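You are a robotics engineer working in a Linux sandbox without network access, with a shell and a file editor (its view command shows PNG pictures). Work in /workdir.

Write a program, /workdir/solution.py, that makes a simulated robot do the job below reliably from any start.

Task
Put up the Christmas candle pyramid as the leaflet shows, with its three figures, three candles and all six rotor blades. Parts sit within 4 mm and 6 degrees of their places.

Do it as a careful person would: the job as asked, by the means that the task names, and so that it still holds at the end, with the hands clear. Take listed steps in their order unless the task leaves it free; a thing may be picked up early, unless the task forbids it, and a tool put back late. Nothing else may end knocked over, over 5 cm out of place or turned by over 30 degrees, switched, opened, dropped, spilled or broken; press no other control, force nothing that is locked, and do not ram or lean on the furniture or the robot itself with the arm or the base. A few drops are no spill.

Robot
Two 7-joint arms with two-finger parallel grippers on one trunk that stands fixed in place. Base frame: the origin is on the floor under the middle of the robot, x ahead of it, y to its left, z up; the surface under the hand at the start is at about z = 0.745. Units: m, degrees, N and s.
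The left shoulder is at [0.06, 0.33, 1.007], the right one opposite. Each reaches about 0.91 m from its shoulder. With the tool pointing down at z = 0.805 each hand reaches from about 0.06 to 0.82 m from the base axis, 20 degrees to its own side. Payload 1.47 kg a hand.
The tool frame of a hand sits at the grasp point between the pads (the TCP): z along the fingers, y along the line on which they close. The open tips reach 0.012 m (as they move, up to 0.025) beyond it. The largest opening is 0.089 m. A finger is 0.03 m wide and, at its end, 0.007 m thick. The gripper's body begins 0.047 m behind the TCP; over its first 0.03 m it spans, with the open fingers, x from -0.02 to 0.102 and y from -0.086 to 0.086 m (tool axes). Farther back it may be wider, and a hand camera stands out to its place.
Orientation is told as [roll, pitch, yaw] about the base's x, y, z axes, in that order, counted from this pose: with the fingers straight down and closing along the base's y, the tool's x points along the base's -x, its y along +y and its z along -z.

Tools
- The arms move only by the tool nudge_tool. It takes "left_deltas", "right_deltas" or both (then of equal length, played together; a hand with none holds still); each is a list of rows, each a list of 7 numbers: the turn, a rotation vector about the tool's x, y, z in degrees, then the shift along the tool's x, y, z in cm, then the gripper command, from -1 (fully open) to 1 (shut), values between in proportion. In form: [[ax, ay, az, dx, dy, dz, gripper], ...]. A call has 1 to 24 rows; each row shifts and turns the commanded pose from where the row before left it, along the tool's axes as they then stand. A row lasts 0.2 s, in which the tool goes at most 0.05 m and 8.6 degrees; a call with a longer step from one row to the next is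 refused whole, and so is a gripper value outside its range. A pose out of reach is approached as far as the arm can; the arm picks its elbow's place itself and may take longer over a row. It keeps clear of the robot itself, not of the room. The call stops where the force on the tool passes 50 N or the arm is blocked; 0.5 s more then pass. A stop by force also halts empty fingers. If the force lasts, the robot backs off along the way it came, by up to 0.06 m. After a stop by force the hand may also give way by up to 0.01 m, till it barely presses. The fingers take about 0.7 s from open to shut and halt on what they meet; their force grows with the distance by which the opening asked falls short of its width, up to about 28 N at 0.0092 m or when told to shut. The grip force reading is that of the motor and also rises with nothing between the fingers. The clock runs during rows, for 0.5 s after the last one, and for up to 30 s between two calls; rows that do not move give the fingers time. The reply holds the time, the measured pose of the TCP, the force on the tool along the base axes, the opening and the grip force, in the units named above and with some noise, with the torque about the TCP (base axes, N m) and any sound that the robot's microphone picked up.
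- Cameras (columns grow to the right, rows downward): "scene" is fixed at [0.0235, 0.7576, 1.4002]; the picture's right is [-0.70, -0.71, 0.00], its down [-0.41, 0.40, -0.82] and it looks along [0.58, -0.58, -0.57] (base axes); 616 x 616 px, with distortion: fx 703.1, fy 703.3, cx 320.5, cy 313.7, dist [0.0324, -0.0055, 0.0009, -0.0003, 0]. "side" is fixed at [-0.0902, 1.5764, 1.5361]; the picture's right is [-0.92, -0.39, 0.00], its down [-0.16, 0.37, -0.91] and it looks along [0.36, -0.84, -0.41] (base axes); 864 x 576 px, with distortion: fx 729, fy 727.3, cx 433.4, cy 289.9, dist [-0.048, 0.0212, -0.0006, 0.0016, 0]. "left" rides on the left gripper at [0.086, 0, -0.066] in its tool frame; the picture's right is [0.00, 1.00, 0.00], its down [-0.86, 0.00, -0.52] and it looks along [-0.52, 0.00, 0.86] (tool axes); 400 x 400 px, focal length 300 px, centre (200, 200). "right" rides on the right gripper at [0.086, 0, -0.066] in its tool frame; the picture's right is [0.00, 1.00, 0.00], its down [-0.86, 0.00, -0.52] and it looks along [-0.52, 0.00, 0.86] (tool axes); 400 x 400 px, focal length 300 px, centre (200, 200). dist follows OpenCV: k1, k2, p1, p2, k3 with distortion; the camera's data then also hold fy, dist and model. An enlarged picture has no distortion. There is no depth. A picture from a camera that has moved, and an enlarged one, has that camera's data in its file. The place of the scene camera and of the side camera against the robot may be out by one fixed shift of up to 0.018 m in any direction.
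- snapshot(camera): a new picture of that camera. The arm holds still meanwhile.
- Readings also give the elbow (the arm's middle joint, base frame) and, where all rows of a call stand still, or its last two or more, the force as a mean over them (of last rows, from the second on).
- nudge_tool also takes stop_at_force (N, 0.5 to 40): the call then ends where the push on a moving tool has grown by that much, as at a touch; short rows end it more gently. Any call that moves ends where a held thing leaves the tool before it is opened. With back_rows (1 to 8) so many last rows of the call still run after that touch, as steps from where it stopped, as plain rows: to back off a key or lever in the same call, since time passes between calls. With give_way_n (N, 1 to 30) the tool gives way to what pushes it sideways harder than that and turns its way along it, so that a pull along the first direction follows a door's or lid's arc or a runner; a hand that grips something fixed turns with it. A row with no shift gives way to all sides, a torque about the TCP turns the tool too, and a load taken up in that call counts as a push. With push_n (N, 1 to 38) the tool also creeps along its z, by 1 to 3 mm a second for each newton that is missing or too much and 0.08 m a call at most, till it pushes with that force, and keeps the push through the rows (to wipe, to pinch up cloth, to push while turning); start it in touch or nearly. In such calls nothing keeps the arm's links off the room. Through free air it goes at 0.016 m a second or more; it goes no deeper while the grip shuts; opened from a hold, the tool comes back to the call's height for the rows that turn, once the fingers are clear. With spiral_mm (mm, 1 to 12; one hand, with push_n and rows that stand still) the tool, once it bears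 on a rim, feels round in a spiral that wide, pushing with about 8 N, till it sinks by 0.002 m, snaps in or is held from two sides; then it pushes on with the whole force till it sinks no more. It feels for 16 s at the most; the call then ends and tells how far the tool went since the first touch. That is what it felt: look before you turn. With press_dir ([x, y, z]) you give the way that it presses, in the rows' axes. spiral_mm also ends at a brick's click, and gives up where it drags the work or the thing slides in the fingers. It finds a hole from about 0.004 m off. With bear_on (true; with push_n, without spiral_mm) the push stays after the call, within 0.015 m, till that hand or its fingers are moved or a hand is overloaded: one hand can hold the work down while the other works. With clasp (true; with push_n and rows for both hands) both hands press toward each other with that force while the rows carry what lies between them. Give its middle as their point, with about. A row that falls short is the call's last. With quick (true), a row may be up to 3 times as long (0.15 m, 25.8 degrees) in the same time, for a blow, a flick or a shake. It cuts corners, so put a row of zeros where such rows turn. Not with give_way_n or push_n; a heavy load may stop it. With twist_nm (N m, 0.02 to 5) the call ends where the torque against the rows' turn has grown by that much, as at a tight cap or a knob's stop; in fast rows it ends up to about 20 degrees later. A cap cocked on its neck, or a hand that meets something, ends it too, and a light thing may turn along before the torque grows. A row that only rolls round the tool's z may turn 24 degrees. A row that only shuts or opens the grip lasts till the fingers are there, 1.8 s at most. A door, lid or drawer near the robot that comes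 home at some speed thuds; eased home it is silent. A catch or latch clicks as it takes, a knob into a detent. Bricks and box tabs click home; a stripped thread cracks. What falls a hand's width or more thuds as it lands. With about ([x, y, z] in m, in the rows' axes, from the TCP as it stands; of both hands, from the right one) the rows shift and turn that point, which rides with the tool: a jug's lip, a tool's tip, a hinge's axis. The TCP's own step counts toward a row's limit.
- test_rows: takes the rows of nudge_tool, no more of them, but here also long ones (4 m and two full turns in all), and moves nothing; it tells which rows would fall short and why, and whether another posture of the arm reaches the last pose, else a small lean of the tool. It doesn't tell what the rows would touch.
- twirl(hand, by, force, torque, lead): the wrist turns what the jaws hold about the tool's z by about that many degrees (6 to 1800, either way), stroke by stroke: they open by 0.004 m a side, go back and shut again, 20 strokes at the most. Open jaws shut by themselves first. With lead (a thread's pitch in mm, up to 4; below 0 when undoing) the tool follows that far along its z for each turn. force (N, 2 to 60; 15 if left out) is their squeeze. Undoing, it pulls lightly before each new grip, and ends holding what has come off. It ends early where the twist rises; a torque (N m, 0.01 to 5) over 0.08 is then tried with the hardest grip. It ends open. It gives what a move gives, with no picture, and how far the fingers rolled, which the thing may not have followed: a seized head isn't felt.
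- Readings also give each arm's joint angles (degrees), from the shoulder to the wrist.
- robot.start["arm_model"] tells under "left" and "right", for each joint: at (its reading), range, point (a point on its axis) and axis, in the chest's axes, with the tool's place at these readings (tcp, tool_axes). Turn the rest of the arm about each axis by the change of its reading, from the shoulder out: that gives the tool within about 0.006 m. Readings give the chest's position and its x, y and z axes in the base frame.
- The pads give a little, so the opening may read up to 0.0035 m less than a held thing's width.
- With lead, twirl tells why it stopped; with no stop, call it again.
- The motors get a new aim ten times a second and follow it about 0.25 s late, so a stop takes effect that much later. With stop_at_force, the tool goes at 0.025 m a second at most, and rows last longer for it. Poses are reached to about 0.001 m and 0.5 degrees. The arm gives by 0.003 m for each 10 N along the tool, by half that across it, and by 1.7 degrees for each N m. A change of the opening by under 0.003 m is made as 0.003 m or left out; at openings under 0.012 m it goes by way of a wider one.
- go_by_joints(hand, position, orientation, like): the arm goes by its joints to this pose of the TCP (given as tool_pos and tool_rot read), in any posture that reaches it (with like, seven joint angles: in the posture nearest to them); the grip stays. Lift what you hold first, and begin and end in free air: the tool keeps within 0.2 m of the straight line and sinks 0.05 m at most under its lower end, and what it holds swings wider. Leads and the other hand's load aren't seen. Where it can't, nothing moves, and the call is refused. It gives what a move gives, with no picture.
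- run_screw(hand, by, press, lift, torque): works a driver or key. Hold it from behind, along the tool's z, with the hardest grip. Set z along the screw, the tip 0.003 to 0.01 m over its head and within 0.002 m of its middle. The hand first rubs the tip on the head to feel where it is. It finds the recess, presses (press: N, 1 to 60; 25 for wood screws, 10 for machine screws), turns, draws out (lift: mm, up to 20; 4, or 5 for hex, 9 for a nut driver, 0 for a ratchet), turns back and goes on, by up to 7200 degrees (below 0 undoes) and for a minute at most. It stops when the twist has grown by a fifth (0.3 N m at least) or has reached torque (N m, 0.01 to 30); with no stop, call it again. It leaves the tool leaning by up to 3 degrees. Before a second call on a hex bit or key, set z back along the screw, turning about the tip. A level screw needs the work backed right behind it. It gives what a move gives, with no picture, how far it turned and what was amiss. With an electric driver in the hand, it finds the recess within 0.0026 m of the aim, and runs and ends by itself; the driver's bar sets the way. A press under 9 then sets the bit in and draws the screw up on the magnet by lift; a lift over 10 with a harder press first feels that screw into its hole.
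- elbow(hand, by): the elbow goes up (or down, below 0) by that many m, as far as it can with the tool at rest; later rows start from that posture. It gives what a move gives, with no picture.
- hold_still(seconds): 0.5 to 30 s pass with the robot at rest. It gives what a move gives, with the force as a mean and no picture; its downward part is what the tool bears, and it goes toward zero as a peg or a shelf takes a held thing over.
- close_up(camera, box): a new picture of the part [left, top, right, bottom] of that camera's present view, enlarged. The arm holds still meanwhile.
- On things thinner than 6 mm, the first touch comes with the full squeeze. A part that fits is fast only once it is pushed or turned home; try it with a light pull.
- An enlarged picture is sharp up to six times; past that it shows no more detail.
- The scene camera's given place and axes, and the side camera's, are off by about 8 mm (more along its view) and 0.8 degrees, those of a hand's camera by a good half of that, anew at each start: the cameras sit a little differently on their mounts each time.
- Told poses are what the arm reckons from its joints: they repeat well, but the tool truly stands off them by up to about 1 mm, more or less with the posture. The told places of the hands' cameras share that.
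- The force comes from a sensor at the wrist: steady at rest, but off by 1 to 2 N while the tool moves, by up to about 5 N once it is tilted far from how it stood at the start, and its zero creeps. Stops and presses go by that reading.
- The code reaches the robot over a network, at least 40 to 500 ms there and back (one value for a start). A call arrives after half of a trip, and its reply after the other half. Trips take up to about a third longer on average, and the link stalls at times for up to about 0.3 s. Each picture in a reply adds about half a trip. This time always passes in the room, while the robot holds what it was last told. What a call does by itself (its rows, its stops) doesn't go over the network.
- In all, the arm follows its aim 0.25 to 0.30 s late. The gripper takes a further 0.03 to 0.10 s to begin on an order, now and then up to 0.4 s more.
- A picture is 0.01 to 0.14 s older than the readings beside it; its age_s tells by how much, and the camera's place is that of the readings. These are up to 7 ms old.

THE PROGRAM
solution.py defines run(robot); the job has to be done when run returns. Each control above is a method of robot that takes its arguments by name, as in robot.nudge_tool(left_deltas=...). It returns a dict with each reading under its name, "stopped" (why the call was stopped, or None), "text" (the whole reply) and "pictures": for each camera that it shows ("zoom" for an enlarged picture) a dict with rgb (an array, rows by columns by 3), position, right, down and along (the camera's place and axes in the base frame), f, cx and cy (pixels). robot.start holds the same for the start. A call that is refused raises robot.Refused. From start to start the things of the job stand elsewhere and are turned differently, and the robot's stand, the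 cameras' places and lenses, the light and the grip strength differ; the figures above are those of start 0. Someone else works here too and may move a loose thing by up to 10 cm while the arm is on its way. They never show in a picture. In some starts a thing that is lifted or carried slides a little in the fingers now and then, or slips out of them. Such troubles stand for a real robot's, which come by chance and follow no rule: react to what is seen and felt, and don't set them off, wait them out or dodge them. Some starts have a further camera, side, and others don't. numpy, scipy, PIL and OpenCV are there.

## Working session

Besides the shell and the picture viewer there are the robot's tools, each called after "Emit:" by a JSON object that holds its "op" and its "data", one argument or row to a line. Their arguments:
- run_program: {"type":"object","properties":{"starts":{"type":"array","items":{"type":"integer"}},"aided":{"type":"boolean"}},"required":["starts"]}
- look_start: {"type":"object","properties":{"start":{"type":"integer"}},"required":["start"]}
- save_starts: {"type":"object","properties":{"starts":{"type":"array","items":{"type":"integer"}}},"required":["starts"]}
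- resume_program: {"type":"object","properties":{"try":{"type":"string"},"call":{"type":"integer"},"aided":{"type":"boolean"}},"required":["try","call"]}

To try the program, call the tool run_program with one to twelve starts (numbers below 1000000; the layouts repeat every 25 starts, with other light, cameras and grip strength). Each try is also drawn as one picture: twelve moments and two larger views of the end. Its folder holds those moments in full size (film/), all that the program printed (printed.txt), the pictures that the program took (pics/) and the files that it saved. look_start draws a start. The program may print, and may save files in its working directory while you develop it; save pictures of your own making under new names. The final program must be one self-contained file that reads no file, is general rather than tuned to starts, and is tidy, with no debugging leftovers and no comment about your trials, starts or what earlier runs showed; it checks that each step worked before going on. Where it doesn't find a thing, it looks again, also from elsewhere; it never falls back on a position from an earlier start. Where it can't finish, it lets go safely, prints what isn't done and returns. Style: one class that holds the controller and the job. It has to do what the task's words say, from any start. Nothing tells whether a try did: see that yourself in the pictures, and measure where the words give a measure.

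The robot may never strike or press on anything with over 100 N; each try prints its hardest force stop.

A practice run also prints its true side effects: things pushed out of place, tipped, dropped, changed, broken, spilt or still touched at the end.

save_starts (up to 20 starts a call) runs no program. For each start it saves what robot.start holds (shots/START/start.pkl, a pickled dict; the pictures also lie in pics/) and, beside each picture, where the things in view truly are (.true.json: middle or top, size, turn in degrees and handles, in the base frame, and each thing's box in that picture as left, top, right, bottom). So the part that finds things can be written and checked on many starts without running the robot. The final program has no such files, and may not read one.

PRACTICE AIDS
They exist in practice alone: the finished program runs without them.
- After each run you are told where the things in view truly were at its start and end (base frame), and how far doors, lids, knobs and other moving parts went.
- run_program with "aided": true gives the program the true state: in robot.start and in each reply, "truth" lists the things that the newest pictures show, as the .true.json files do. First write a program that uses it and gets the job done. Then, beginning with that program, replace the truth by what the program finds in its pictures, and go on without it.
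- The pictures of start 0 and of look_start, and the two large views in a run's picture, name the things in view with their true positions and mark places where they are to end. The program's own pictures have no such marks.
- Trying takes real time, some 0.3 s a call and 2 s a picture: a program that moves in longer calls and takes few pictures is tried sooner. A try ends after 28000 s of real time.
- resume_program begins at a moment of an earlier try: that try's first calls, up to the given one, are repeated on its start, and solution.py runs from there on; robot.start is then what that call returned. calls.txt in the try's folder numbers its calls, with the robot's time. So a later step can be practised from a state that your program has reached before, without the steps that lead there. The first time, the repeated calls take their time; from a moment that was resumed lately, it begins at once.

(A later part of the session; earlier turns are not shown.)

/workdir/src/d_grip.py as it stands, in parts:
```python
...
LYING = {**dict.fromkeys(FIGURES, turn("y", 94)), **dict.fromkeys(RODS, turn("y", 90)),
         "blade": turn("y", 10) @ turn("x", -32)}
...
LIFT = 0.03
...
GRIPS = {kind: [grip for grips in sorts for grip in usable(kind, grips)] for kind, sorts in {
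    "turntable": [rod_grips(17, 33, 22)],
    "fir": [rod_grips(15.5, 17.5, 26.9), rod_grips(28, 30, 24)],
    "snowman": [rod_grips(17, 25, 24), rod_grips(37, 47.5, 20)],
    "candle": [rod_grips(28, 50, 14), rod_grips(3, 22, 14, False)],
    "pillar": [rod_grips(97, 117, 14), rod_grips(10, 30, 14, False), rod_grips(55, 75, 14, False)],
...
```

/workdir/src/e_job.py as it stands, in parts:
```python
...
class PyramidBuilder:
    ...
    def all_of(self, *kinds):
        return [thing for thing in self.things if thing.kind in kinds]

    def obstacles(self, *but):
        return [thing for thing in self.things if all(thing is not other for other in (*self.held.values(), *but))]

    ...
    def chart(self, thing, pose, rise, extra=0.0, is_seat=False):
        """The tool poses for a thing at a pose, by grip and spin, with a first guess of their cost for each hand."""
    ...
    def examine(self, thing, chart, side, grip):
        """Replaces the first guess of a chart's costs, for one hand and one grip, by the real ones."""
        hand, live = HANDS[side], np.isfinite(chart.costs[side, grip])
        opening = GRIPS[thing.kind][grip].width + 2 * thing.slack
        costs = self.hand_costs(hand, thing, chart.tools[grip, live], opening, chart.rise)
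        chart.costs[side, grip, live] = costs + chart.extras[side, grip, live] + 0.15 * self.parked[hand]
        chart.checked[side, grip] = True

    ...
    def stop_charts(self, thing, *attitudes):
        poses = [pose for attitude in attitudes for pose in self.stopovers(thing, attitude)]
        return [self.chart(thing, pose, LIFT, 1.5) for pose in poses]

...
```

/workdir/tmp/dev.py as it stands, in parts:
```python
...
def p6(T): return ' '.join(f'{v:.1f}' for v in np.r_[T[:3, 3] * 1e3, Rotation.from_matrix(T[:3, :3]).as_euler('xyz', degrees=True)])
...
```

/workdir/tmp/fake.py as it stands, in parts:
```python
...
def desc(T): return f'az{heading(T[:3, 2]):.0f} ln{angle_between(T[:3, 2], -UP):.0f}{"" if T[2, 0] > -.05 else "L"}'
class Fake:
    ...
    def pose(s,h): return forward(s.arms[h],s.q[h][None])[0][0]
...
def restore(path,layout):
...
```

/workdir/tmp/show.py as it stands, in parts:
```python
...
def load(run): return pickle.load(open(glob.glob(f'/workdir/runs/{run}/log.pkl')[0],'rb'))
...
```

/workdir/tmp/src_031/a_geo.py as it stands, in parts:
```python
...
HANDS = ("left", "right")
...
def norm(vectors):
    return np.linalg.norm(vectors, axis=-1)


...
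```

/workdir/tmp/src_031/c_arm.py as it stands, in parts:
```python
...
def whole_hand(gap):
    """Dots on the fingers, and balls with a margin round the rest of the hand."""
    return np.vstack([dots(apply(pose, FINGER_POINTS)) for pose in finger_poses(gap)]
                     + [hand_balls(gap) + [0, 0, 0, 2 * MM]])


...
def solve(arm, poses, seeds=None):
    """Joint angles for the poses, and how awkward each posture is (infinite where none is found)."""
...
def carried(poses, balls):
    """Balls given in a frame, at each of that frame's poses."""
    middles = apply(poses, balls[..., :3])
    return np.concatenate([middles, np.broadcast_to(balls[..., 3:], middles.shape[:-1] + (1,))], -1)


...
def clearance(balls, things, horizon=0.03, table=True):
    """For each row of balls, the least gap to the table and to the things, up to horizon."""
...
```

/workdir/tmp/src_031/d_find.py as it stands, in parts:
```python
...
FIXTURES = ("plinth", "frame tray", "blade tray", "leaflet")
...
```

```bash
cd /workdir; cat > tmp/t8.py <<'EOF'
exec(open('/workdir/tmp/fake.py').read())
G=GRIPS['blade']
def roll(g): return round(np.degrees(np.arctan2(g.pose[2,1],g.pose[1,1])))
r,b=restore(f'runs/031_start67/ck1008.pkl',67)
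t=[x for x in b.all_of('blade') if not x.parent][0]; print(t.moves,t.failures)
for x in b.all_of(*FIXTURES): print(x.kind,p6(x.pose).round())
st=b.chart(t,t.pose,LIFT)
for side in (0,1):
    for i in np.flatnonzero(np.isfinite(st.costs[side,:,0])):
        b.examine(t,st,side,i)
ok=np.isfinite(st.costs[...,0]); print([(HANDS[s],roll(G[i]),desc(st.tools[i,0])) for s,i in zip(*np.nonzero(ok))])
for s in b.stop_charts(t,LYING['blade']):
    f=np.isfinite(s.costs[...,0]); print(p6(s.pose).round()[[0,1,2,5]],f.sum(1),(f&ok).sum(1),end=' | ')
print()
r,b=restore(f'runs/031_start67/ck821.pkl',67)
t=[x for x in b.all_of('blade') if not x.parent][0]
ch=b.chart(t,t.pose,LIFT)
for i,g in enumerate(G):
    T=ch.tools[i,0]
    if T[2,2]>-0.2: continue
    op=g.width+2*t.slack; balls=carried(T,whole_hand(op))
    gap=clearance(balls,b.obstacles(t))*1e3; q,s=solve(b.arms['right'],T)
    if roll(g) in (45,30) and (np.isfinite(s[0]) or gap>1): print(i,roll(g),desc(T),'z',round(T[2,3]*1e3),'gap',round(gap,1),'strain',s.round(1),'wrist',norm(T[:3,3]-0.247*T[:3,2]-b.arms['right'].points[0]).round(3))
EOF
OMP_NUM_THREADS=1 python3 tmp/t8.py | head -70; python3 - <<'EOF'
import pickle,numpy as np
s=pickle.load(open('/workdir/shots/17/start.pkl','rb')); m=s['arm_model']['right']; print(np.round(m['range']).tolist()); print(np.round(m['point'],3).tolist())
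EOF
```

```text
1 0
plinth [604.  68. 745.  -0.   0.  86.]
frame tray [662. 322. 746.  -0.  -0.   2.]
blade tray [ 652. -225.  745.    0.    0.    0.]
leaflet [881.  39. 747.  -0.   0.  -4.]
[('right', -120, 'az97 ln44L'), ('right', -120, 'az97 ln44L'), ('right', -120, 'az97 ln44L'), ('right', -120, 'az97 ln44L'), ('right', -120, 'az87 ln37L'), ('right', -120, 'az87 ln37L'), ('right', 60, 'az97 ln44'), ('right', 60, 'az97 ln44'), ('right', 60, 'az97 ln44'), ('right', 60, 'az97 ln44')]
[711. -18. 758.   0.] [2 4] [0 0] | [725. -50. 758.  45.] [ 0 72] [0 0] | [758. -62. 758.  90.] [ 0 64] [0 0] | [789. -48. 758. 135.] [ 1 29] [0 0] | [802. -15. 758. 180.] [ 1 68] [0 0] | [ 787.   17.  758. -135.] [ 1 55] [0 0] | [754.  29. 758. -90.] [ 8 17] [0 1] | [723.  14. 758. -45.] [ 0 14] [ 0 10] | [713. 116. 758.   0.] [14  0] [0 0] | [727.  84. 758.  45.] [43  0] [0 0] | [760.  72. 758.  90.] [60  0] [0 0] | [792.  86. 758. 135.] [84  0] [0 0] | [804. 119. 758. 180.] [27  0] [0 0] | [ 790.  151.  758. -135.] [16  0] [0 0] | [757. 163. 758. -90.] [62  0] [0 0] | [725. 149. 758. -45.] [62  0] [0 0] | 
435 45 az116 ln31 z 779 gap 1.2 strain [inf] wrist 0.821
436 45 az116 ln31 z 779 gap 2.2 strain [inf] wrist 0.818
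437 45 az104 ln38 z 779 gap 1.0 strain [inf] wrist 0.801
439 45 az104 ln38 z 779 gap 1.9 strain [inf] wrist 0.799
441 45 az104 ln38 z 779 gap 2.2 strain [inf] wrist 0.797
444 45 az95 ln46 z 778 gap 1.6 strain [inf] wrist 0.779
446 45 az95 ln46 z 779 gap 1.9 strain [inf] wrist 0.777
448 45 az95 ln46 z 779 gap 2.2 strain [inf] wrist 0.775
450 45 az89 ln55 z 777 gap 1.2 strain [inf] wrist 0.76
452 45 az89 ln55 z 777 gap 1.5 strain [inf] wrist 0.758
454 45 az89 ln55 z 777 gap 1.9 strain [inf] wrist 0.757
455 45 az89 ln55 z 778 gap 2.2 strain [inf] wrist 0.755
[[-175.0, 175.0], [-116.0, 118.0], [-175.0, 175.0], [-3.0, 181.0], [-175.0, 175.0], [-95.0, 178.0], [-175.0, 175.0]]
[[0.06, -0.33, 0.0], [0.06, -0.33, 0.0], [0.053, -0.435, 0.273], [0.096, -0.408, 0.285], [0.379, -0.201, 0.303], [0.379, -0.201, 0.303], [0.438, -0.152, 0.206]]
```

```bash
cd /workdir && ls && wc -l src/*.py && ls runs | tail -8
```

```text
pics
runs
shots
solution.py
src
start0
tmp
   322 src/a_geo.py
    62 src/b_parts.py
   170 src/c_arm.py
   307 src/d_find.py
   111 src/d_grip.py
  1220 src/e_job.py
  2192 total
030_start60
030_start62
030_start63
030_start83
031_start65
031_start67
031_start68
031_start89
```

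```bash
cd /workdir && cat src/d_grip.py
```

```text
# ---------------------------------------------------------------- grips and seats

ORDER = (("turntable",), FIGURES, ("candle",), ("pillar",), ("shaft",), ("yoke",), ("hub",), ("blade",))


def seating(holder, places, depth, free=None):
    """What takes a part, its places there, and the heights above them at which it enters and is free (mm)."""
    return Record(holder=holder, places=places, depth=depth * MM, free=(free or depth) * MM)


SEATS = {"turntable": seating("plinth", around(0, 18, 1), 9),
         **dict.fromkeys(FIGURES, seating("turntable", around(32, 3, 3), 8)),
         "candle": seating("plinth", around(77, 18, 3), 13), "pillar": seating("plinth", around(66, 6, 3, 60), 10),
         "shaft": seating("turntable", around(0, 14, 1), 20), "yoke": seating("plinth", around(0, 123, 1, 60), 10, 33),
         "hub": seating("shaft", around(0, 112.2, 1), 11), "blade": seating("hub", around(18, 14, 6), 11)}
# How far each holder may be from where it was last seen (mm along, and degrees about, x, y and z).
PLAY = {"plinth": (2, 2, 1.5, 0.3, 0.3, 1), "turntable": (2, 2, 1.5, 0.5, 0.5, 5), "shaft": (2, 2, 1.5, 1, 1, 1),
        "hub": (2, 2, 1.5, 3, 3, 5)}
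LYING = {**dict.fromkeys(FIGURES, turn("y", 94)), **dict.fromkeys(RODS, turn("y", 90)),
         "blade": turn("y", 10) @ turn("x", -32)}
# A blade that is let go like this, standing on its tip, falls over onto its right side.
ON_TIP = [turn("y", slope) for slope in (55, 70)]
ON_BACK = turn("y", 6) @ turn("x", 148)
DROOP = turn("y", 4)
KEYED = ("yoke", "blade")
TIP = tip_depth(0.014)
PADS = shift(0, 0, TIP - 0.01)
BACK_OFF = shift(0, 0, -0.045)
LIFT = 0.03
SLACK = 4 * MM


def rod_grips(low, high, width, exact=True):
    """Grips across a round part, with the pads on its band from low to high (mm); inexact ones only move it aside."""
    band, grips = np.linspace(low, high, 30)[:, None] * MM * UP, []
    pitches = range(-135, 136, 15) if exact else (*range(-135, -44, 15), *range(45, 136, 15))
    asides = (-12.5, -6.5, 0, 6.5, 12.5) if exact else (-9, 0, 9)
    for pitch, depth, aside in product(pitches, (3.5, 5.5, 9, 14), asides):
        pose = shift(*band.mean(0)) @ leaning(0, pitch) @ shift(aside * MM, 0, depth * MM - TIP)
        local = apply(inverse(pose), band) / MM
        inset = np.minimum(14.6 - np.abs(local[:, 0]), TIP / MM - 1 - local[:, 2])
        if inset.max() > (2.4 if high - low < 5 else 1.9):
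            cost = 2 / min(inset.max(), 7) + 3 / (4 + (high - low) * np.mean(inset > 0)) + 0.01 * abs(aside)
            grips.append(Record(pose=pose, width=width * MM, cost=cost + min(((pitch - 25) / 65) ** 2, 2), exact=exact))
    return grips


def bar_grips(first, last, height, width, places, floors, roll=0):
    """Grips with the pads' lower corners on the sides of a bar that runs along x (mm).

    A rolled grip holds the bar by its edges, which is good enough only for moving it aside.
    """
    face = MM * np.array(list(product(np.arange(first, last), [0], np.arange(0.5, height))))
    rolled = shift(0, 0, height / 2 * MM) @ turn("x", roll) @ shift(0, 0, -height / 2 * MM)
    across, grips = np.abs(rolled[1, 1:3]) @ [width, height] * MM, []
    for azimuth, pitch, x, z in product((0, 180), (-25, -15, 5, 15, 25, 35, 45, 55), places, floors):
        pose = shift(x * MM, 0, z * MM) @ leaning(azimuth, pitch) @ shift(np.sign(pitch) * 16 * MM, 0, -TIP)
        local = apply(inverse(pose), face)
        area = np.sum((np.abs(local[:, 0]) < 14.6 * MM) & (local[:, 2] < TIP - MM))
        if area > 30:
            crowded = first < 0 < azimuth and pitch < 20  # a blade held so brings the fingers up to the hub's knob
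            grips.append(Record(pose=rolled @ pose, width=across, exact=not roll,
                                cost=60 / area + ((pitch - 30) / 60) ** 2 + bool(roll) + 0.8 * crowded))
    return grips


def usable(kind, grips):
    """The grips in which only the pads touch the part."""
    part = [Record(shape=SHAPES[kind], pose=np.eye(4))]
    balls = carried(np.array([grip.pose for grip in grips]), whole_hand(grips[0].width + 3 * MM))
    return [grip for grip, gap in zip(grips, clearance(balls, part, table=False)) if gap > 1.1 * MM]


GRIPS = {kind: [grip for grips in sorts for grip in usable(kind, grips)] for kind, sorts in {
    "turntable": [rod_grips(17, 33, 22)],
    "fir": [rod_grips(15.5, 17.5, 26.9), rod_grips(28, 30, 24)],
    "snowman": [rod_grips(17, 25, 24), rod_grips(37, 47.5, 20)],
    "candle": [rod_grips(28, 50, 14), rod_grips(3, 22, 14, False)],
    "pillar": [rod_grips(97, 117, 14), rod_grips(10, 30, 14, False), rod_grips(55, 75, 14, False)],
    "shaft": [rod_grips(89, 111, 10), rod_grips(4, 26, 10, False), rod_grips(45, 67, 10, False)],
    "hub": [rod_grips(29.5, 37.5, 15.8)],
    "yoke": [bar_grips(15, 55, 8, 15.6, (22, 28, 34, 40, 46), (1.5,))],
    "blade": [bar_grips(-4, 23, 10.3, 8.8, range(-4, 23, 3), (-2, 1.5, 4)),
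              *[bar_grips(-4, 23, 10.3, 8.8, (-4, 2, 8, 14, 20), (-1, 2), roll)
                for roll in (-30, 30, 45, 60, 180, 210, 225, 240)]]}.items()}


def spins(kind):
    """Turns about a part's own axis after which it looks, or serves, the same."""
    return np.array(around(0, 0, {"blade": 1, "yoke": 3}.get(kind, 24)))


def levelled(kind, pose):
    """The pose; that of a round part is spun about its axis until its y is level."""
    return pose @ turn("z", heading(pose[2, :2])) if kind not in KEYED and abs(pose[2, 2]) < 0.95 else pose


def tilt(pose):
    return angle_between(pose[:3, 2], UP)


def twist(a, b):
    """The turn from one pose to another, as a rotation vector in the first one's axes."""
    return Rotation.from_matrix(a[:3, :3].T @ b[..., :3, :3]).as_rotvec()


def squeeze(gaps):
    """A cost for passing things this closely; infinite where it would mean touching them."""
    return np.where(gaps > MM, 1.5 * np.exp(-np.maximum(gaps - MM, 0) / (3 * MM)), np.inf)
```

```bash
cd /workdir && sed -n 1,420p src/e_job.py
```

```text
# ---------------------------------------------------------------- the controller and the job

class Setback(Exception):
    """A step failed in a way that a fresh look and another try may mend."""


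class PyramidBuilder:
    def __init__(self, robot):
        self.robot = robot
        self.state = robot.start
        self.arms = {hand: arm_chain(robot.start, hand) for hand in HANDS}
        self.aim = {hand: self.tool(hand) for hand in HANDS}
        self.opening = dict.fromkeys(HANDS, WIDEST)
        self.held = dict.fromkeys(HANDS)
        self.parked = dict.fromkeys(HANDS, False)
        self.mount_error = dict.fromkeys(HANDS, np.eye(4))
        self.wood = {}
        self.things = []
        self.clues = []
        self.phantoms = []
        self.busy_with = None
        self.vain_searches = 0
        self.final_checks = 0
        self.shaken = False
        self.finished = False
        self.luck = np.random.default_rng(0)
        scene = robot.start["pictures"]["scene"]
        eye, sight = np.array(scene["position"]), np.array(scene["along"])
        self.bench = turn("z", heading(eye + sight * (TABLE - eye[2]) / sight[2])) @ shift(0.65, 0, TABLE)

    # ------------------------------------------------------------ readings

    def tool(self, hand):
        pose = shift(*self.state[hand + "_tool_pos"])
        pose[:3, :3] = Rotation.from_euler("xyz", self.state[hand + "_tool_rot"], degrees=True).as_matrix()
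        return pose @ TOOL_DOWN

    def joints(self, hand):
        return np.radians(self.state[hand + "_joint angles"])

    def gap(self, hand):
        return self.state[hand + "_finger_gap"]

    def force(self, hand):
        return np.array(self.state[hand + "_ft_force"])

    def load_pose(self, hand):
        return self.tool(hand) @ self.held[hand].in_hand

    # ------------------------------------------------------------ what is where

    def all_of(self, *kinds):
        return [thing for thing in self.things if thing.kind in kinds]

    def obstacles(self, *but):
        return [thing for thing in self.things if all(thing is not other for other in (*self.held.values(), *but))]

    def surroundings(self, *but):
        return [(thing.shape, thing.pose) for thing in self.obstacles(*but)]

    def floor(self, spots):
        """The height of the table, or of a tray's floor, at each of the spots."""
        probes = dots(np.c_[spots[:, :2], np.full(len(spots), TABLE + 3 * MM)])[:, None]
        return TABLE + 6 * MM * (clearance(probes, self.all_of("frame tray", "blade tray"), table=False) < 0)

    def children(self, parent):
        return [thing for thing in self.things if thing.parent is parent]

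    def family(self, thing):
        return [thing] + [member for child in self.children(thing) for member in self.family(child)]

    def relocate(self, thing, pose):
        """Notes a thing's new pose; what is mounted on it goes along."""
        change = pose @ inverse(thing.pose)
        for member in self.family(thing):
            member.pose = change @ member.pose

    def lose(self, thing):
        """Drops a thing from the stock, keeping its last place as a clue for the search."""
        self.clues.append(apply(thing.pose, thing.shape.middle))
        family = self.family(thing)
        self.things = [other for other in self.things if all(other is not member for member in family)]

    def lose_tray(self, holder):
        """Drops a tray that has been moved from the stock, and the loose things that were on it."""
        self.lose(holder)
        self.things = [thing for thing in self.things if thing.kind not in SEATS or thing.parent
                       or holder.shape.distance(apply(inverse(holder.pose), thing.pose[:3, 3]) * [1, 1, 0]) > MM]

    def missing(self):
        return [kind for kind, count in KIT.items() if len(self.all_of(kind)) < count]

    def to_do(self, kind):
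        return KIT[kind] - sum(thing.parent is not None for thing in self.all_of(kind))

    def due(self):
        """The kinds of the first step of the leaflet that is not done."""
        return next((kinds for kinds in ORDER if any(map(self.to_do, kinds))), ())

    def free_seats(self, kind):
        """What takes a part of this kind, and the open places on it."""
        holder = self.all_of(SEATS[kind].holder)[0]
        taken = [child.seat for child in self.children(holder)]
        return holder, [seat for seat in SEATS[kind].places if not any(np.allclose(seat, other) for other in taken)]

    def seat_under(self, thing):
        """The open place that a thing stands in, all the way or not, and the thing's pose from there; or None."""
        holders = self.all_of(SEATS[thing.kind].holder) if thing.kind in SEATS else []
        if holders and (holders[0].parent or holders[0].kind == "plinth"):
            slack = 2.5 if thing.kind in ("hub", "blade") else 1
            for seat in self.free_seats(thing.kind)[1]:
                off = inverse(holders[0].pose @ seat) @ thing.pose
                askew = np.degrees(norm(twist(off, spins(thing.kind))).min()) if thing.kind in KEYED else tilt(off)
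                if norm(off[:2, 3]) < 3 * MM * slack and askew < 6 * slack and abs(off[2, 3]) < SEATS[thing.kind].depth:
                    return Record(holder=holders[0], seat=seat, off=off)
        return None

    def note_if_seated(self, thing, slack=0.0):
        """Counts a thing as done if it is home in an open place, or was pressed there as far as it goes."""
        place = self.seat_under(thing)
        if place and place.off[2, 3] < (3.2 + 2 * thing.presses) * MM + slack:
            thing.parent, thing.seat = place.holder, place.seat
            if thing.kind not in ("hub", "blade"):
                thing.pose = place.holder.pose @ place.seat @ turn("z", heading(place.off[:2, 0]))
        return thing.parent is not None

    # ------------------------------------------------------------ moving

    def nudge(self, hand, rows, **options):
        grip = float(np.clip(1 - 2 * self.opening[hand] / WIDEST, -1, 1))
        self.state = self.robot.nudge_tool(**{hand + "_deltas": [[*map(float, row), grip] for row in rows]}, **options)

    def check_load(self, hand):
        load = self.held[hand]
        if load and self.gap(hand) < 0.5 * load.width:
            load.pose, self.held[hand] = self.load_pose(hand), None
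            self.lose(load)
            self.shaken = True
            raise Setback(f"the {load.kind} slipped out of the fingers")

    def set_jaws(self, hand, opening):
        self.opening[hand] = opening
        self.nudge(hand, np.zeros((1, 6)))

    def glide(self, hand, goal, step=10 * MM, touch=None):
        """Moves the tool along a straight line; False if something stopped it."""
        start, self.parked[hand] = self.aim[hand], False
        way, spin = (inverse(start) @ goal)[:3, 3], twist(start, goal)
        count = int(max(norm(way) / step, np.degrees(norm(spin)) / 4)) + 1
        rows = [np.r_[np.degrees(spin), 100 * Rotation.from_rotvec(-spin * i / count).apply(way)] / count
                for i in range(count)]
        for first in range(0, count, 24):
            self.nudge(hand, rows[first:first + 24], **({"stop_at_force": touch} if touch else {}))
            if self.state["stopped"]:
                break
        share = (inverse(start) @ self.tool(hand))[:3, 3] @ way / max(way @ way, 1e-9) if self.state["stopped"] else 1
        self.aim[hand] = start @ screw(np.r_[way * share, spin * np.clip(share, 0, 1)])
        if norm((self.aim[hand] - self.tool(hand))[:3, 3]) > 4 * MM:
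            self.aim[hand] = self.tool(hand)
        self.check_load(hand)
        return not self.state["stopped"]

    def slide(self, hand, way, step=10 * MM, touch=None):
        return self.glide(hand, shift(*way) @ self.aim[hand], step, touch)

    def swing(self, hand, joints):
        """Goes to a near posture; along short lines where the robot declines to go by its joints."""
        poses, self.parked[hand] = forward(self.arms[hand], np.linspace(self.joints(hand), joints, 5)[1:])[0], False
        angles = Rotation.from_matrix((poses[-1] @ TOOL_DOWN)[:3, :3]).as_euler("xyz", degrees=True)
        try:
            self.state = self.robot.go_by_joints(hand=hand, position=poses[-1, :3, 3].tolist(),
                                                 orientation=angles.tolist(), like=np.degrees(joints).tolist())
            self.aim[hand] = self.tool(hand) if self.state["stopped"] else poses[-1]
            self.check_load(hand)
        except self.robot.Refused:
            all(self.glide(hand, pose, 20 * MM) for pose in poses)
        if self.state["stopped"]:
            raise Setback(f"the {hand} arm was stopped on its way")

    def arm_balls(self, hand, joints):
        """Balls round an arm, its fingers and what it holds, for rows of joint angles."""
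        balls, load = whole_hand(self.gap(hand)), self.held[hand]
        if load:
            balls = np.vstack([balls, dots(apply(load.in_hand, thinned(load.shape.skin, 5 * MM)))])
        return np.hstack([carried(forward(self.arms[hand], joints)[0], balls), link_balls(self.arms[hand], joints)])

    def room(self, hand, joints):
        """How far the arm stays from everything else, for rows of joint angles."""
        other = HANDS[hand == "left"]
        mine = self.arm_balls(hand, joints)
        theirs = self.arm_balls(other, self.joints(other)[None])[0]
        big, theirs = mine[:, mine[0, :, 3] > 15 * MM], theirs[theirs[:, 3] > 15 * MM]
        apart = norm(big[:, :, None, :3] - theirs[:, :3]) - big[:, :, None, 3] - theirs[:, 3]
        return np.minimum(clearance(mine, self.obstacles()), apart.min((1, 2)) - 0.04)

    def is_free(self, hand, path, margin):
        """Whether a run of postures keeps the margin, or gains on it from ends that have less."""
        room, tools = self.room(hand, path), forward(self.arms[hand], path)[0][:, :3, 3]
        return np.all(room >= np.min([np.full(len(path), margin), room[0] - 2 * MM + 0.1 * norm(tools - tools[0]),
                                      room[-1] - 2 * MM + 0.1 * norm(tools - tools[-1])], 0))

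    def raised(self, hand, joints, height):
        """A posture like this one with the tool at least that high, drawn in if need be."""
        pose = forward(self.arms[hand], joints[None])[0][0]
        rise = height - pose[2, 3]
        if rise < 5 * MM:
            return joints
        inward = polar(1, heading(self.arms[hand].points[0] - pose[:3, 3]))
        poses = [shift(*(rise * UP + back * inward)) @ pose for back in (0, 0.03, 0.08, -0.05)]
        found, strain = solve(self.arms[hand], np.array(poses), joints)
        return found[np.argmax(np.isfinite(strain))] if np.isfinite(strain).any() else joints

    def stepped_out(self, hand, joints):
        """A posture a step aside from this one, from which the way up is as free as can be."""
        pose, best, most = forward(self.arms[hand], joints[None])[0][0], joints, -np.inf
        for way in [np.zeros(3)] + [polar(*step) for step in product((0.05, 0.1), range(0, 360, 45))]:
            steps = np.vstack([np.linspace(0 * way, way, 6)[1:], np.linspace(way, way + 0.18 * UP, 13)[1:]])
            path, strain = solve(self.arms[hand], np.array([shift(*step) @ pose for step in steps]), joints)
            worth = self.room(hand, path).min() - 0.03 * norm(way) if np.isfinite(strain[:9]).all() else -np.inf
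            if worth > most:
                best, most = path[4], worth
        return best

    def route(self, hand, goal, margin):
        """The lowest way by the joints to the goal posture that keeps the margin, as a list of postures, or None."""
        start = self.joints(hand)
        floor = forward(self.arms[hand], np.array([start, goal]))[0][:, 2, 3].min()
        for aside in (False, True):
            first, last = (self.stepped_out(hand, end) if aside else end for end in (start, goal))
            for rise in (0, 0.03, 0.06, 0.09, 0.13, 0.18, 0.24, 0.32):
                stops = [start, first, *(self.raised(hand, end, floor + rise) for end in (first, last)), last, goal]
                stops = [start] + [b for a, b in zip(stops, stops[1:]) if np.abs(b - a).max() > 1e-6]
                path = np.vstack([start] + [np.linspace(a, b, 3 + int(np.abs(b - a).max() / 0.02))
                                            for a, b in zip(stops, stops[1:])])
                if self.is_free(hand, path, margin):
                    return stops
        return None

    def travel(self, hand, goal, margin=0.025):
        """Goes to a posture in short hops; False, without moving, if no way is free."""
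        stops = self.route(hand, goal, margin)
        if stops is None:
            return False
        for a, b in zip(stops, stops[1:]):
            hops = int(np.max(np.abs(b - a) / np.radians([30, 30, 30, 40, 50, 40, 60]))) + 1
            for joints in np.linspace(a, b, hops + 1)[1:]:
                self.swing(hand, joints)
        return True

    def go_to(self, hand, poses):
        """Goes to the first of the poses that is free and not awkward; False if none can be reached."""
        joints, strain = solve(self.arms[hand], np.array(poses))
        joints = joints[np.argsort(np.arange(len(poses)) + 20 * np.maximum(strain - 2, 0))[:np.isfinite(strain).sum()]]
        free = joints[self.room(hand, joints) > 0.015] if len(joints) else []
        return any(self.travel(hand, goal) for goal in free[:4])

    def reach(self, hand, pose):
        """Goes to a pose: straight if it is near and the line is free, else by the joints; False if no way is free."""
        tool = self.tool(hand)
        step = np.r_[(inverse(tool) @ pose)[:3, 3], twist(tool, pose)]
        if norm(step[:3]) < 0.15 and norm(step[3:]) < 0.55:
            line = [tool @ screw(step * share) for share in np.linspace(0, 1, 5 + int(norm(step[:3]) / (6 * MM)))]
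            path, strain = solve(self.arms[hand], np.array(line), self.joints(hand))
            if np.isfinite(strain).all() and self.is_free(hand, path, 6 * MM):
                if not self.glide(hand, pose, 15 * MM):
                    raise Setback(f"the {hand} arm was stopped on its way")
                return True
        joints, strain = solve(self.arms[hand], pose)
        return np.isfinite(strain[0]) and any(self.travel(hand, joints[0], margin) for margin in (0.025, 0.013, 0.007))

    def move(self, hand, pose):
        if not self.reach(hand, pose):
            raise Setback(f"the {hand} arm found no free way")

    def park(self, hand):
        shoulder = self.arms[hand].points[0]
        outward = np.sign(shoulder[1])
        self.parked[hand] = self.parked[hand] or self.go_to(hand, [
            shift(*(shoulder + polar(0.38, outward * side) + 0.1 * UP)) @ leaning(outward * side, 15)
            for side in (25, 40, 10)])

    def clear_for(self, hand):
        self.park(HANDS[hand == "left"])

    # ------------------------------------------------------------ looking

    def camera(self, hand, tool):
        return Record(pose=tool @ inverse(self.mount_error[hand]) @ CAMERA, f=300, centre=200)

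    def picture(self, hand, points=None, margin=12):
        """A view from a hand's camera, enlarged on the given points if there are any."""
        tool = self.tool(hand)
        if points is None:
            shot = self.robot.snapshot(camera=hand)["pictures"][hand]
        else:
            pixels = np.clip(project(self.camera(hand, tool), points), 0, 400)
            size = int(np.clip(np.ptp(pixels, axis=0).max() + 2 * margin, 68, 400))
            left, top = np.clip((pixels.min(0) + pixels.max(0) - size) / 2, 0, 400 - size).astype(int).tolist()
            shot = self.robot.close_up(camera=hand, box=[left, top, left + size, top + size])["pictures"]["zoom"]
        told = shift(*shot["position"])
        told[:3, :3] = Rotation.from_matrix(np.transpose([shot["right"], shot["down"], shot["along"]])).as_matrix()
        view = make_view(np.asarray(shot["rgb"]), tool @ inverse(self.mount_error[hand]) @ inverse(tool) @ told,
                         shot["f"], np.array([shot["cx"], shot["cy"]]) - 0.5, tool, self.gap(hand))
        view.side = hand
        if self.held[hand]:
            view.load = [(self.held[hand].shape, self.load_pose(hand))]
        return view

    def calibrate(self, hand):
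        """Finds how the camera really sits on its mount, from pictures of the hand's own fingers."""
        self.mount_error[hand], sights = np.eye(4), []
        for opening in (WIDEST, 0.03):
            self.set_jaws(hand, opening)
            self.nudge(hand, np.zeros((2, 6)))
            for pose in finger_poses(self.gap(hand)):
                corners = MM * np.array(list(product((-19, 19), (-40, 3), (-2, 14))))
                view = self.picture(hand, apply(self.tool(hand) @ pose, corners))
                view.pose, view.hand = inverse(view.tool) @ view.pose, []
                sights.append((view, FINGER, pose))
        return mount_error(sights)

    def viewpoints(self, hand, target, distance, slant, side):
        """Tool poses from which the camera shows the target clear of the fingers, the handiest first."""
        natural = heading(target - self.arms[hand].points[0])
        sight = apply(CAMERA, distance * unit(np.array([0, -0.2, 1])))
        return [shift(*target) @ leaning(natural + side + more_side, 32 + slant + more_slant) @ shift(*-sight)
                for more_slant, more_side in sorted(product((0, -10, 10, -20, 20, -30), (0, 25, -25, 50, -50)),
                                                    key=lambda change: 2 * abs(change[0]) + abs(change[1]))]

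    def survey(self, shots):
        """Wide views, each of a (target, distance, slant, side), taken by the hand that is handiest."""
        first, second = sorted(HANDS, key=self.parked.get)
        turns = ([(hand, np.inf) for hand in HANDS if self.held[hand]]
                 or [(first, 0.1), (second, np.inf), (first, np.inf)])
        views, left_over = [], dict(enumerate(shots))
        for hand, across in turns:
            mine = [i for i, shot in left_over.items() if -shot[0][1] * np.sign(self.arms[hand].points[0, 1]) < across]
            if mine and not self.held[hand]:
                self.clear_for(hand)
                self.set_jaws(hand, NARROW)
            while mine:
                nearest = mine.pop(np.argmin([norm(shots[i][0] - self.tool(hand)[:3, 3]) for i in mine]))
                if self.go_to(hand, self.viewpoints(hand, *shots[nearest])):
                    views.append(self.picture(hand))
                    del left_over[nearest]
        return views

    def prepare(self, views, *but):
        """Readies views for a search, with the known things taken out of them."""
        for view in views:
            if view.side not in self.wood:
                self.wood[view.side] = table_tint([other for other in views if other.side == view.side])
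            study(view, self.wood[view.side])
            for thing in self.obstacles(*but):
                explain(view, thing)
        return views

    def enter(self, thing, views):
        """Adds a find to the stock, unless it is one too many or clashes with a known thing."""
        if thing.kind in self.missing() and overlap(thing.shape, thing.pose, self.obstacles()) < 0.45:
            self.things.append(thing)
            self.note_if_seated(thing)
            for view in views:
                explain(view, thing)

    def confirm(self, guess):
        """The thing as two close views show it, or None if it is not there."""
        middle = apply(guess.pose, guess.shape.middle)
        views = self.prepare(self.survey([(middle, 0.16 + guess.shape.radius, 20, side) for side in (35, -35)]))
        if not views:
            return None
        found = [appraise(guess.kind, guess.pose, views, self.obstacles()),
                 *detect(guess.kind, views, region(middle, 0.04, lowest(guess.shape, guess.pose) + 0.03),
                         self.obstacles(), 1, self.luck)]
        best = max(found, key=lambda thing: thing.merit)
        return best if best.merit > 0.85 * SURE[guess.kind] else None

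    def recognise(self, kinds, views, where):
        """Adds the missing things of these kinds that the views show; doubtful ones get a closer look."""
        for doubts, kind in product((0, 0, 3), kinds):
            count = KIT[kind] - len(self.all_of(kind))
            known = self.obstacles() + [phantom for phantom in self.phantoms if phantom.kind == kind]
            for guess in detect(kind, views, where, known, count, self.luck) if count and views else ():
                if guess.merit > SURE[kind]:
                    self.enter(guess, views)
                elif (doubts and guess.merit > 0.3 * SURE[kind] and kind in self.missing()
                      and overlap(guess.shape, guess.pose, self.obstacles()) < 0.45):
                    doubts -= 1
                    thing = self.confirm(guess)
                    if thing:
                        self.enter(thing, views)
                    else:
                        self.phantoms.append(guess)

    def take_stock(self):
        """Looks over the whole bench for whatever is not accounted for."""
        jitter = self.luck.uniform(-0.06, 0.06, 2) * bool(self.things)
        spots = [apply(self.bench, np.r_[jitter + spot, 0])
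                 for spot in product((-0.15, 0.12), (-0.44, -0.25, -0.06, 0.13, 0.32))]
        views = self.prepare(self.survey([(spot, 0.42, 0, 0) for spot in spots]))
        self.recognise(FIXTURES, views, region(self.bench[:3, 3], 0.65))
        shots = [(apply(holder.pose, np.array([0.08, 0, 0.04])), 0.3, 30, side)
                 for holder in self.all_of("frame tray") for side in (30, -30)]
        shots += [(apply(holder.pose, np.array([x, y, 0.02])), 0.3, 20, side) for holder in self.all_of("blade tray")
                  for x, y, side in ((-0.13, 0.1, -50), (-0.13, -0.1, 50), (0.1, 0, 0))]
        views += self.prepare(self.survey(shots))
        for thing in in_racks(self.missing(), views, self.obstacles()):
            self.enter(thing, views)
        self.recognise(KIT, views, region(self.bench[:3, 3], 0.65))

    def search_round(self, spot):
        """Looks for what is missing round a spot: on the table first, then on whatever stands there."""
        spot = np.r_[spot[:2], TABLE + 0.01]
        views = self.survey([(spot, 0.38, 15, side) for side in (45, 0, -45)])
        for holder in self.all_of("frame tray", "blade tray"):
            if self.shows(views, holder, 250) and self.locate(holder, views, (3, 3, 1, 0.2, 0.2, 1.5)) < 0.7 * SEEN:
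                self.lose_tray(holder)
        self.prepare(views)
```

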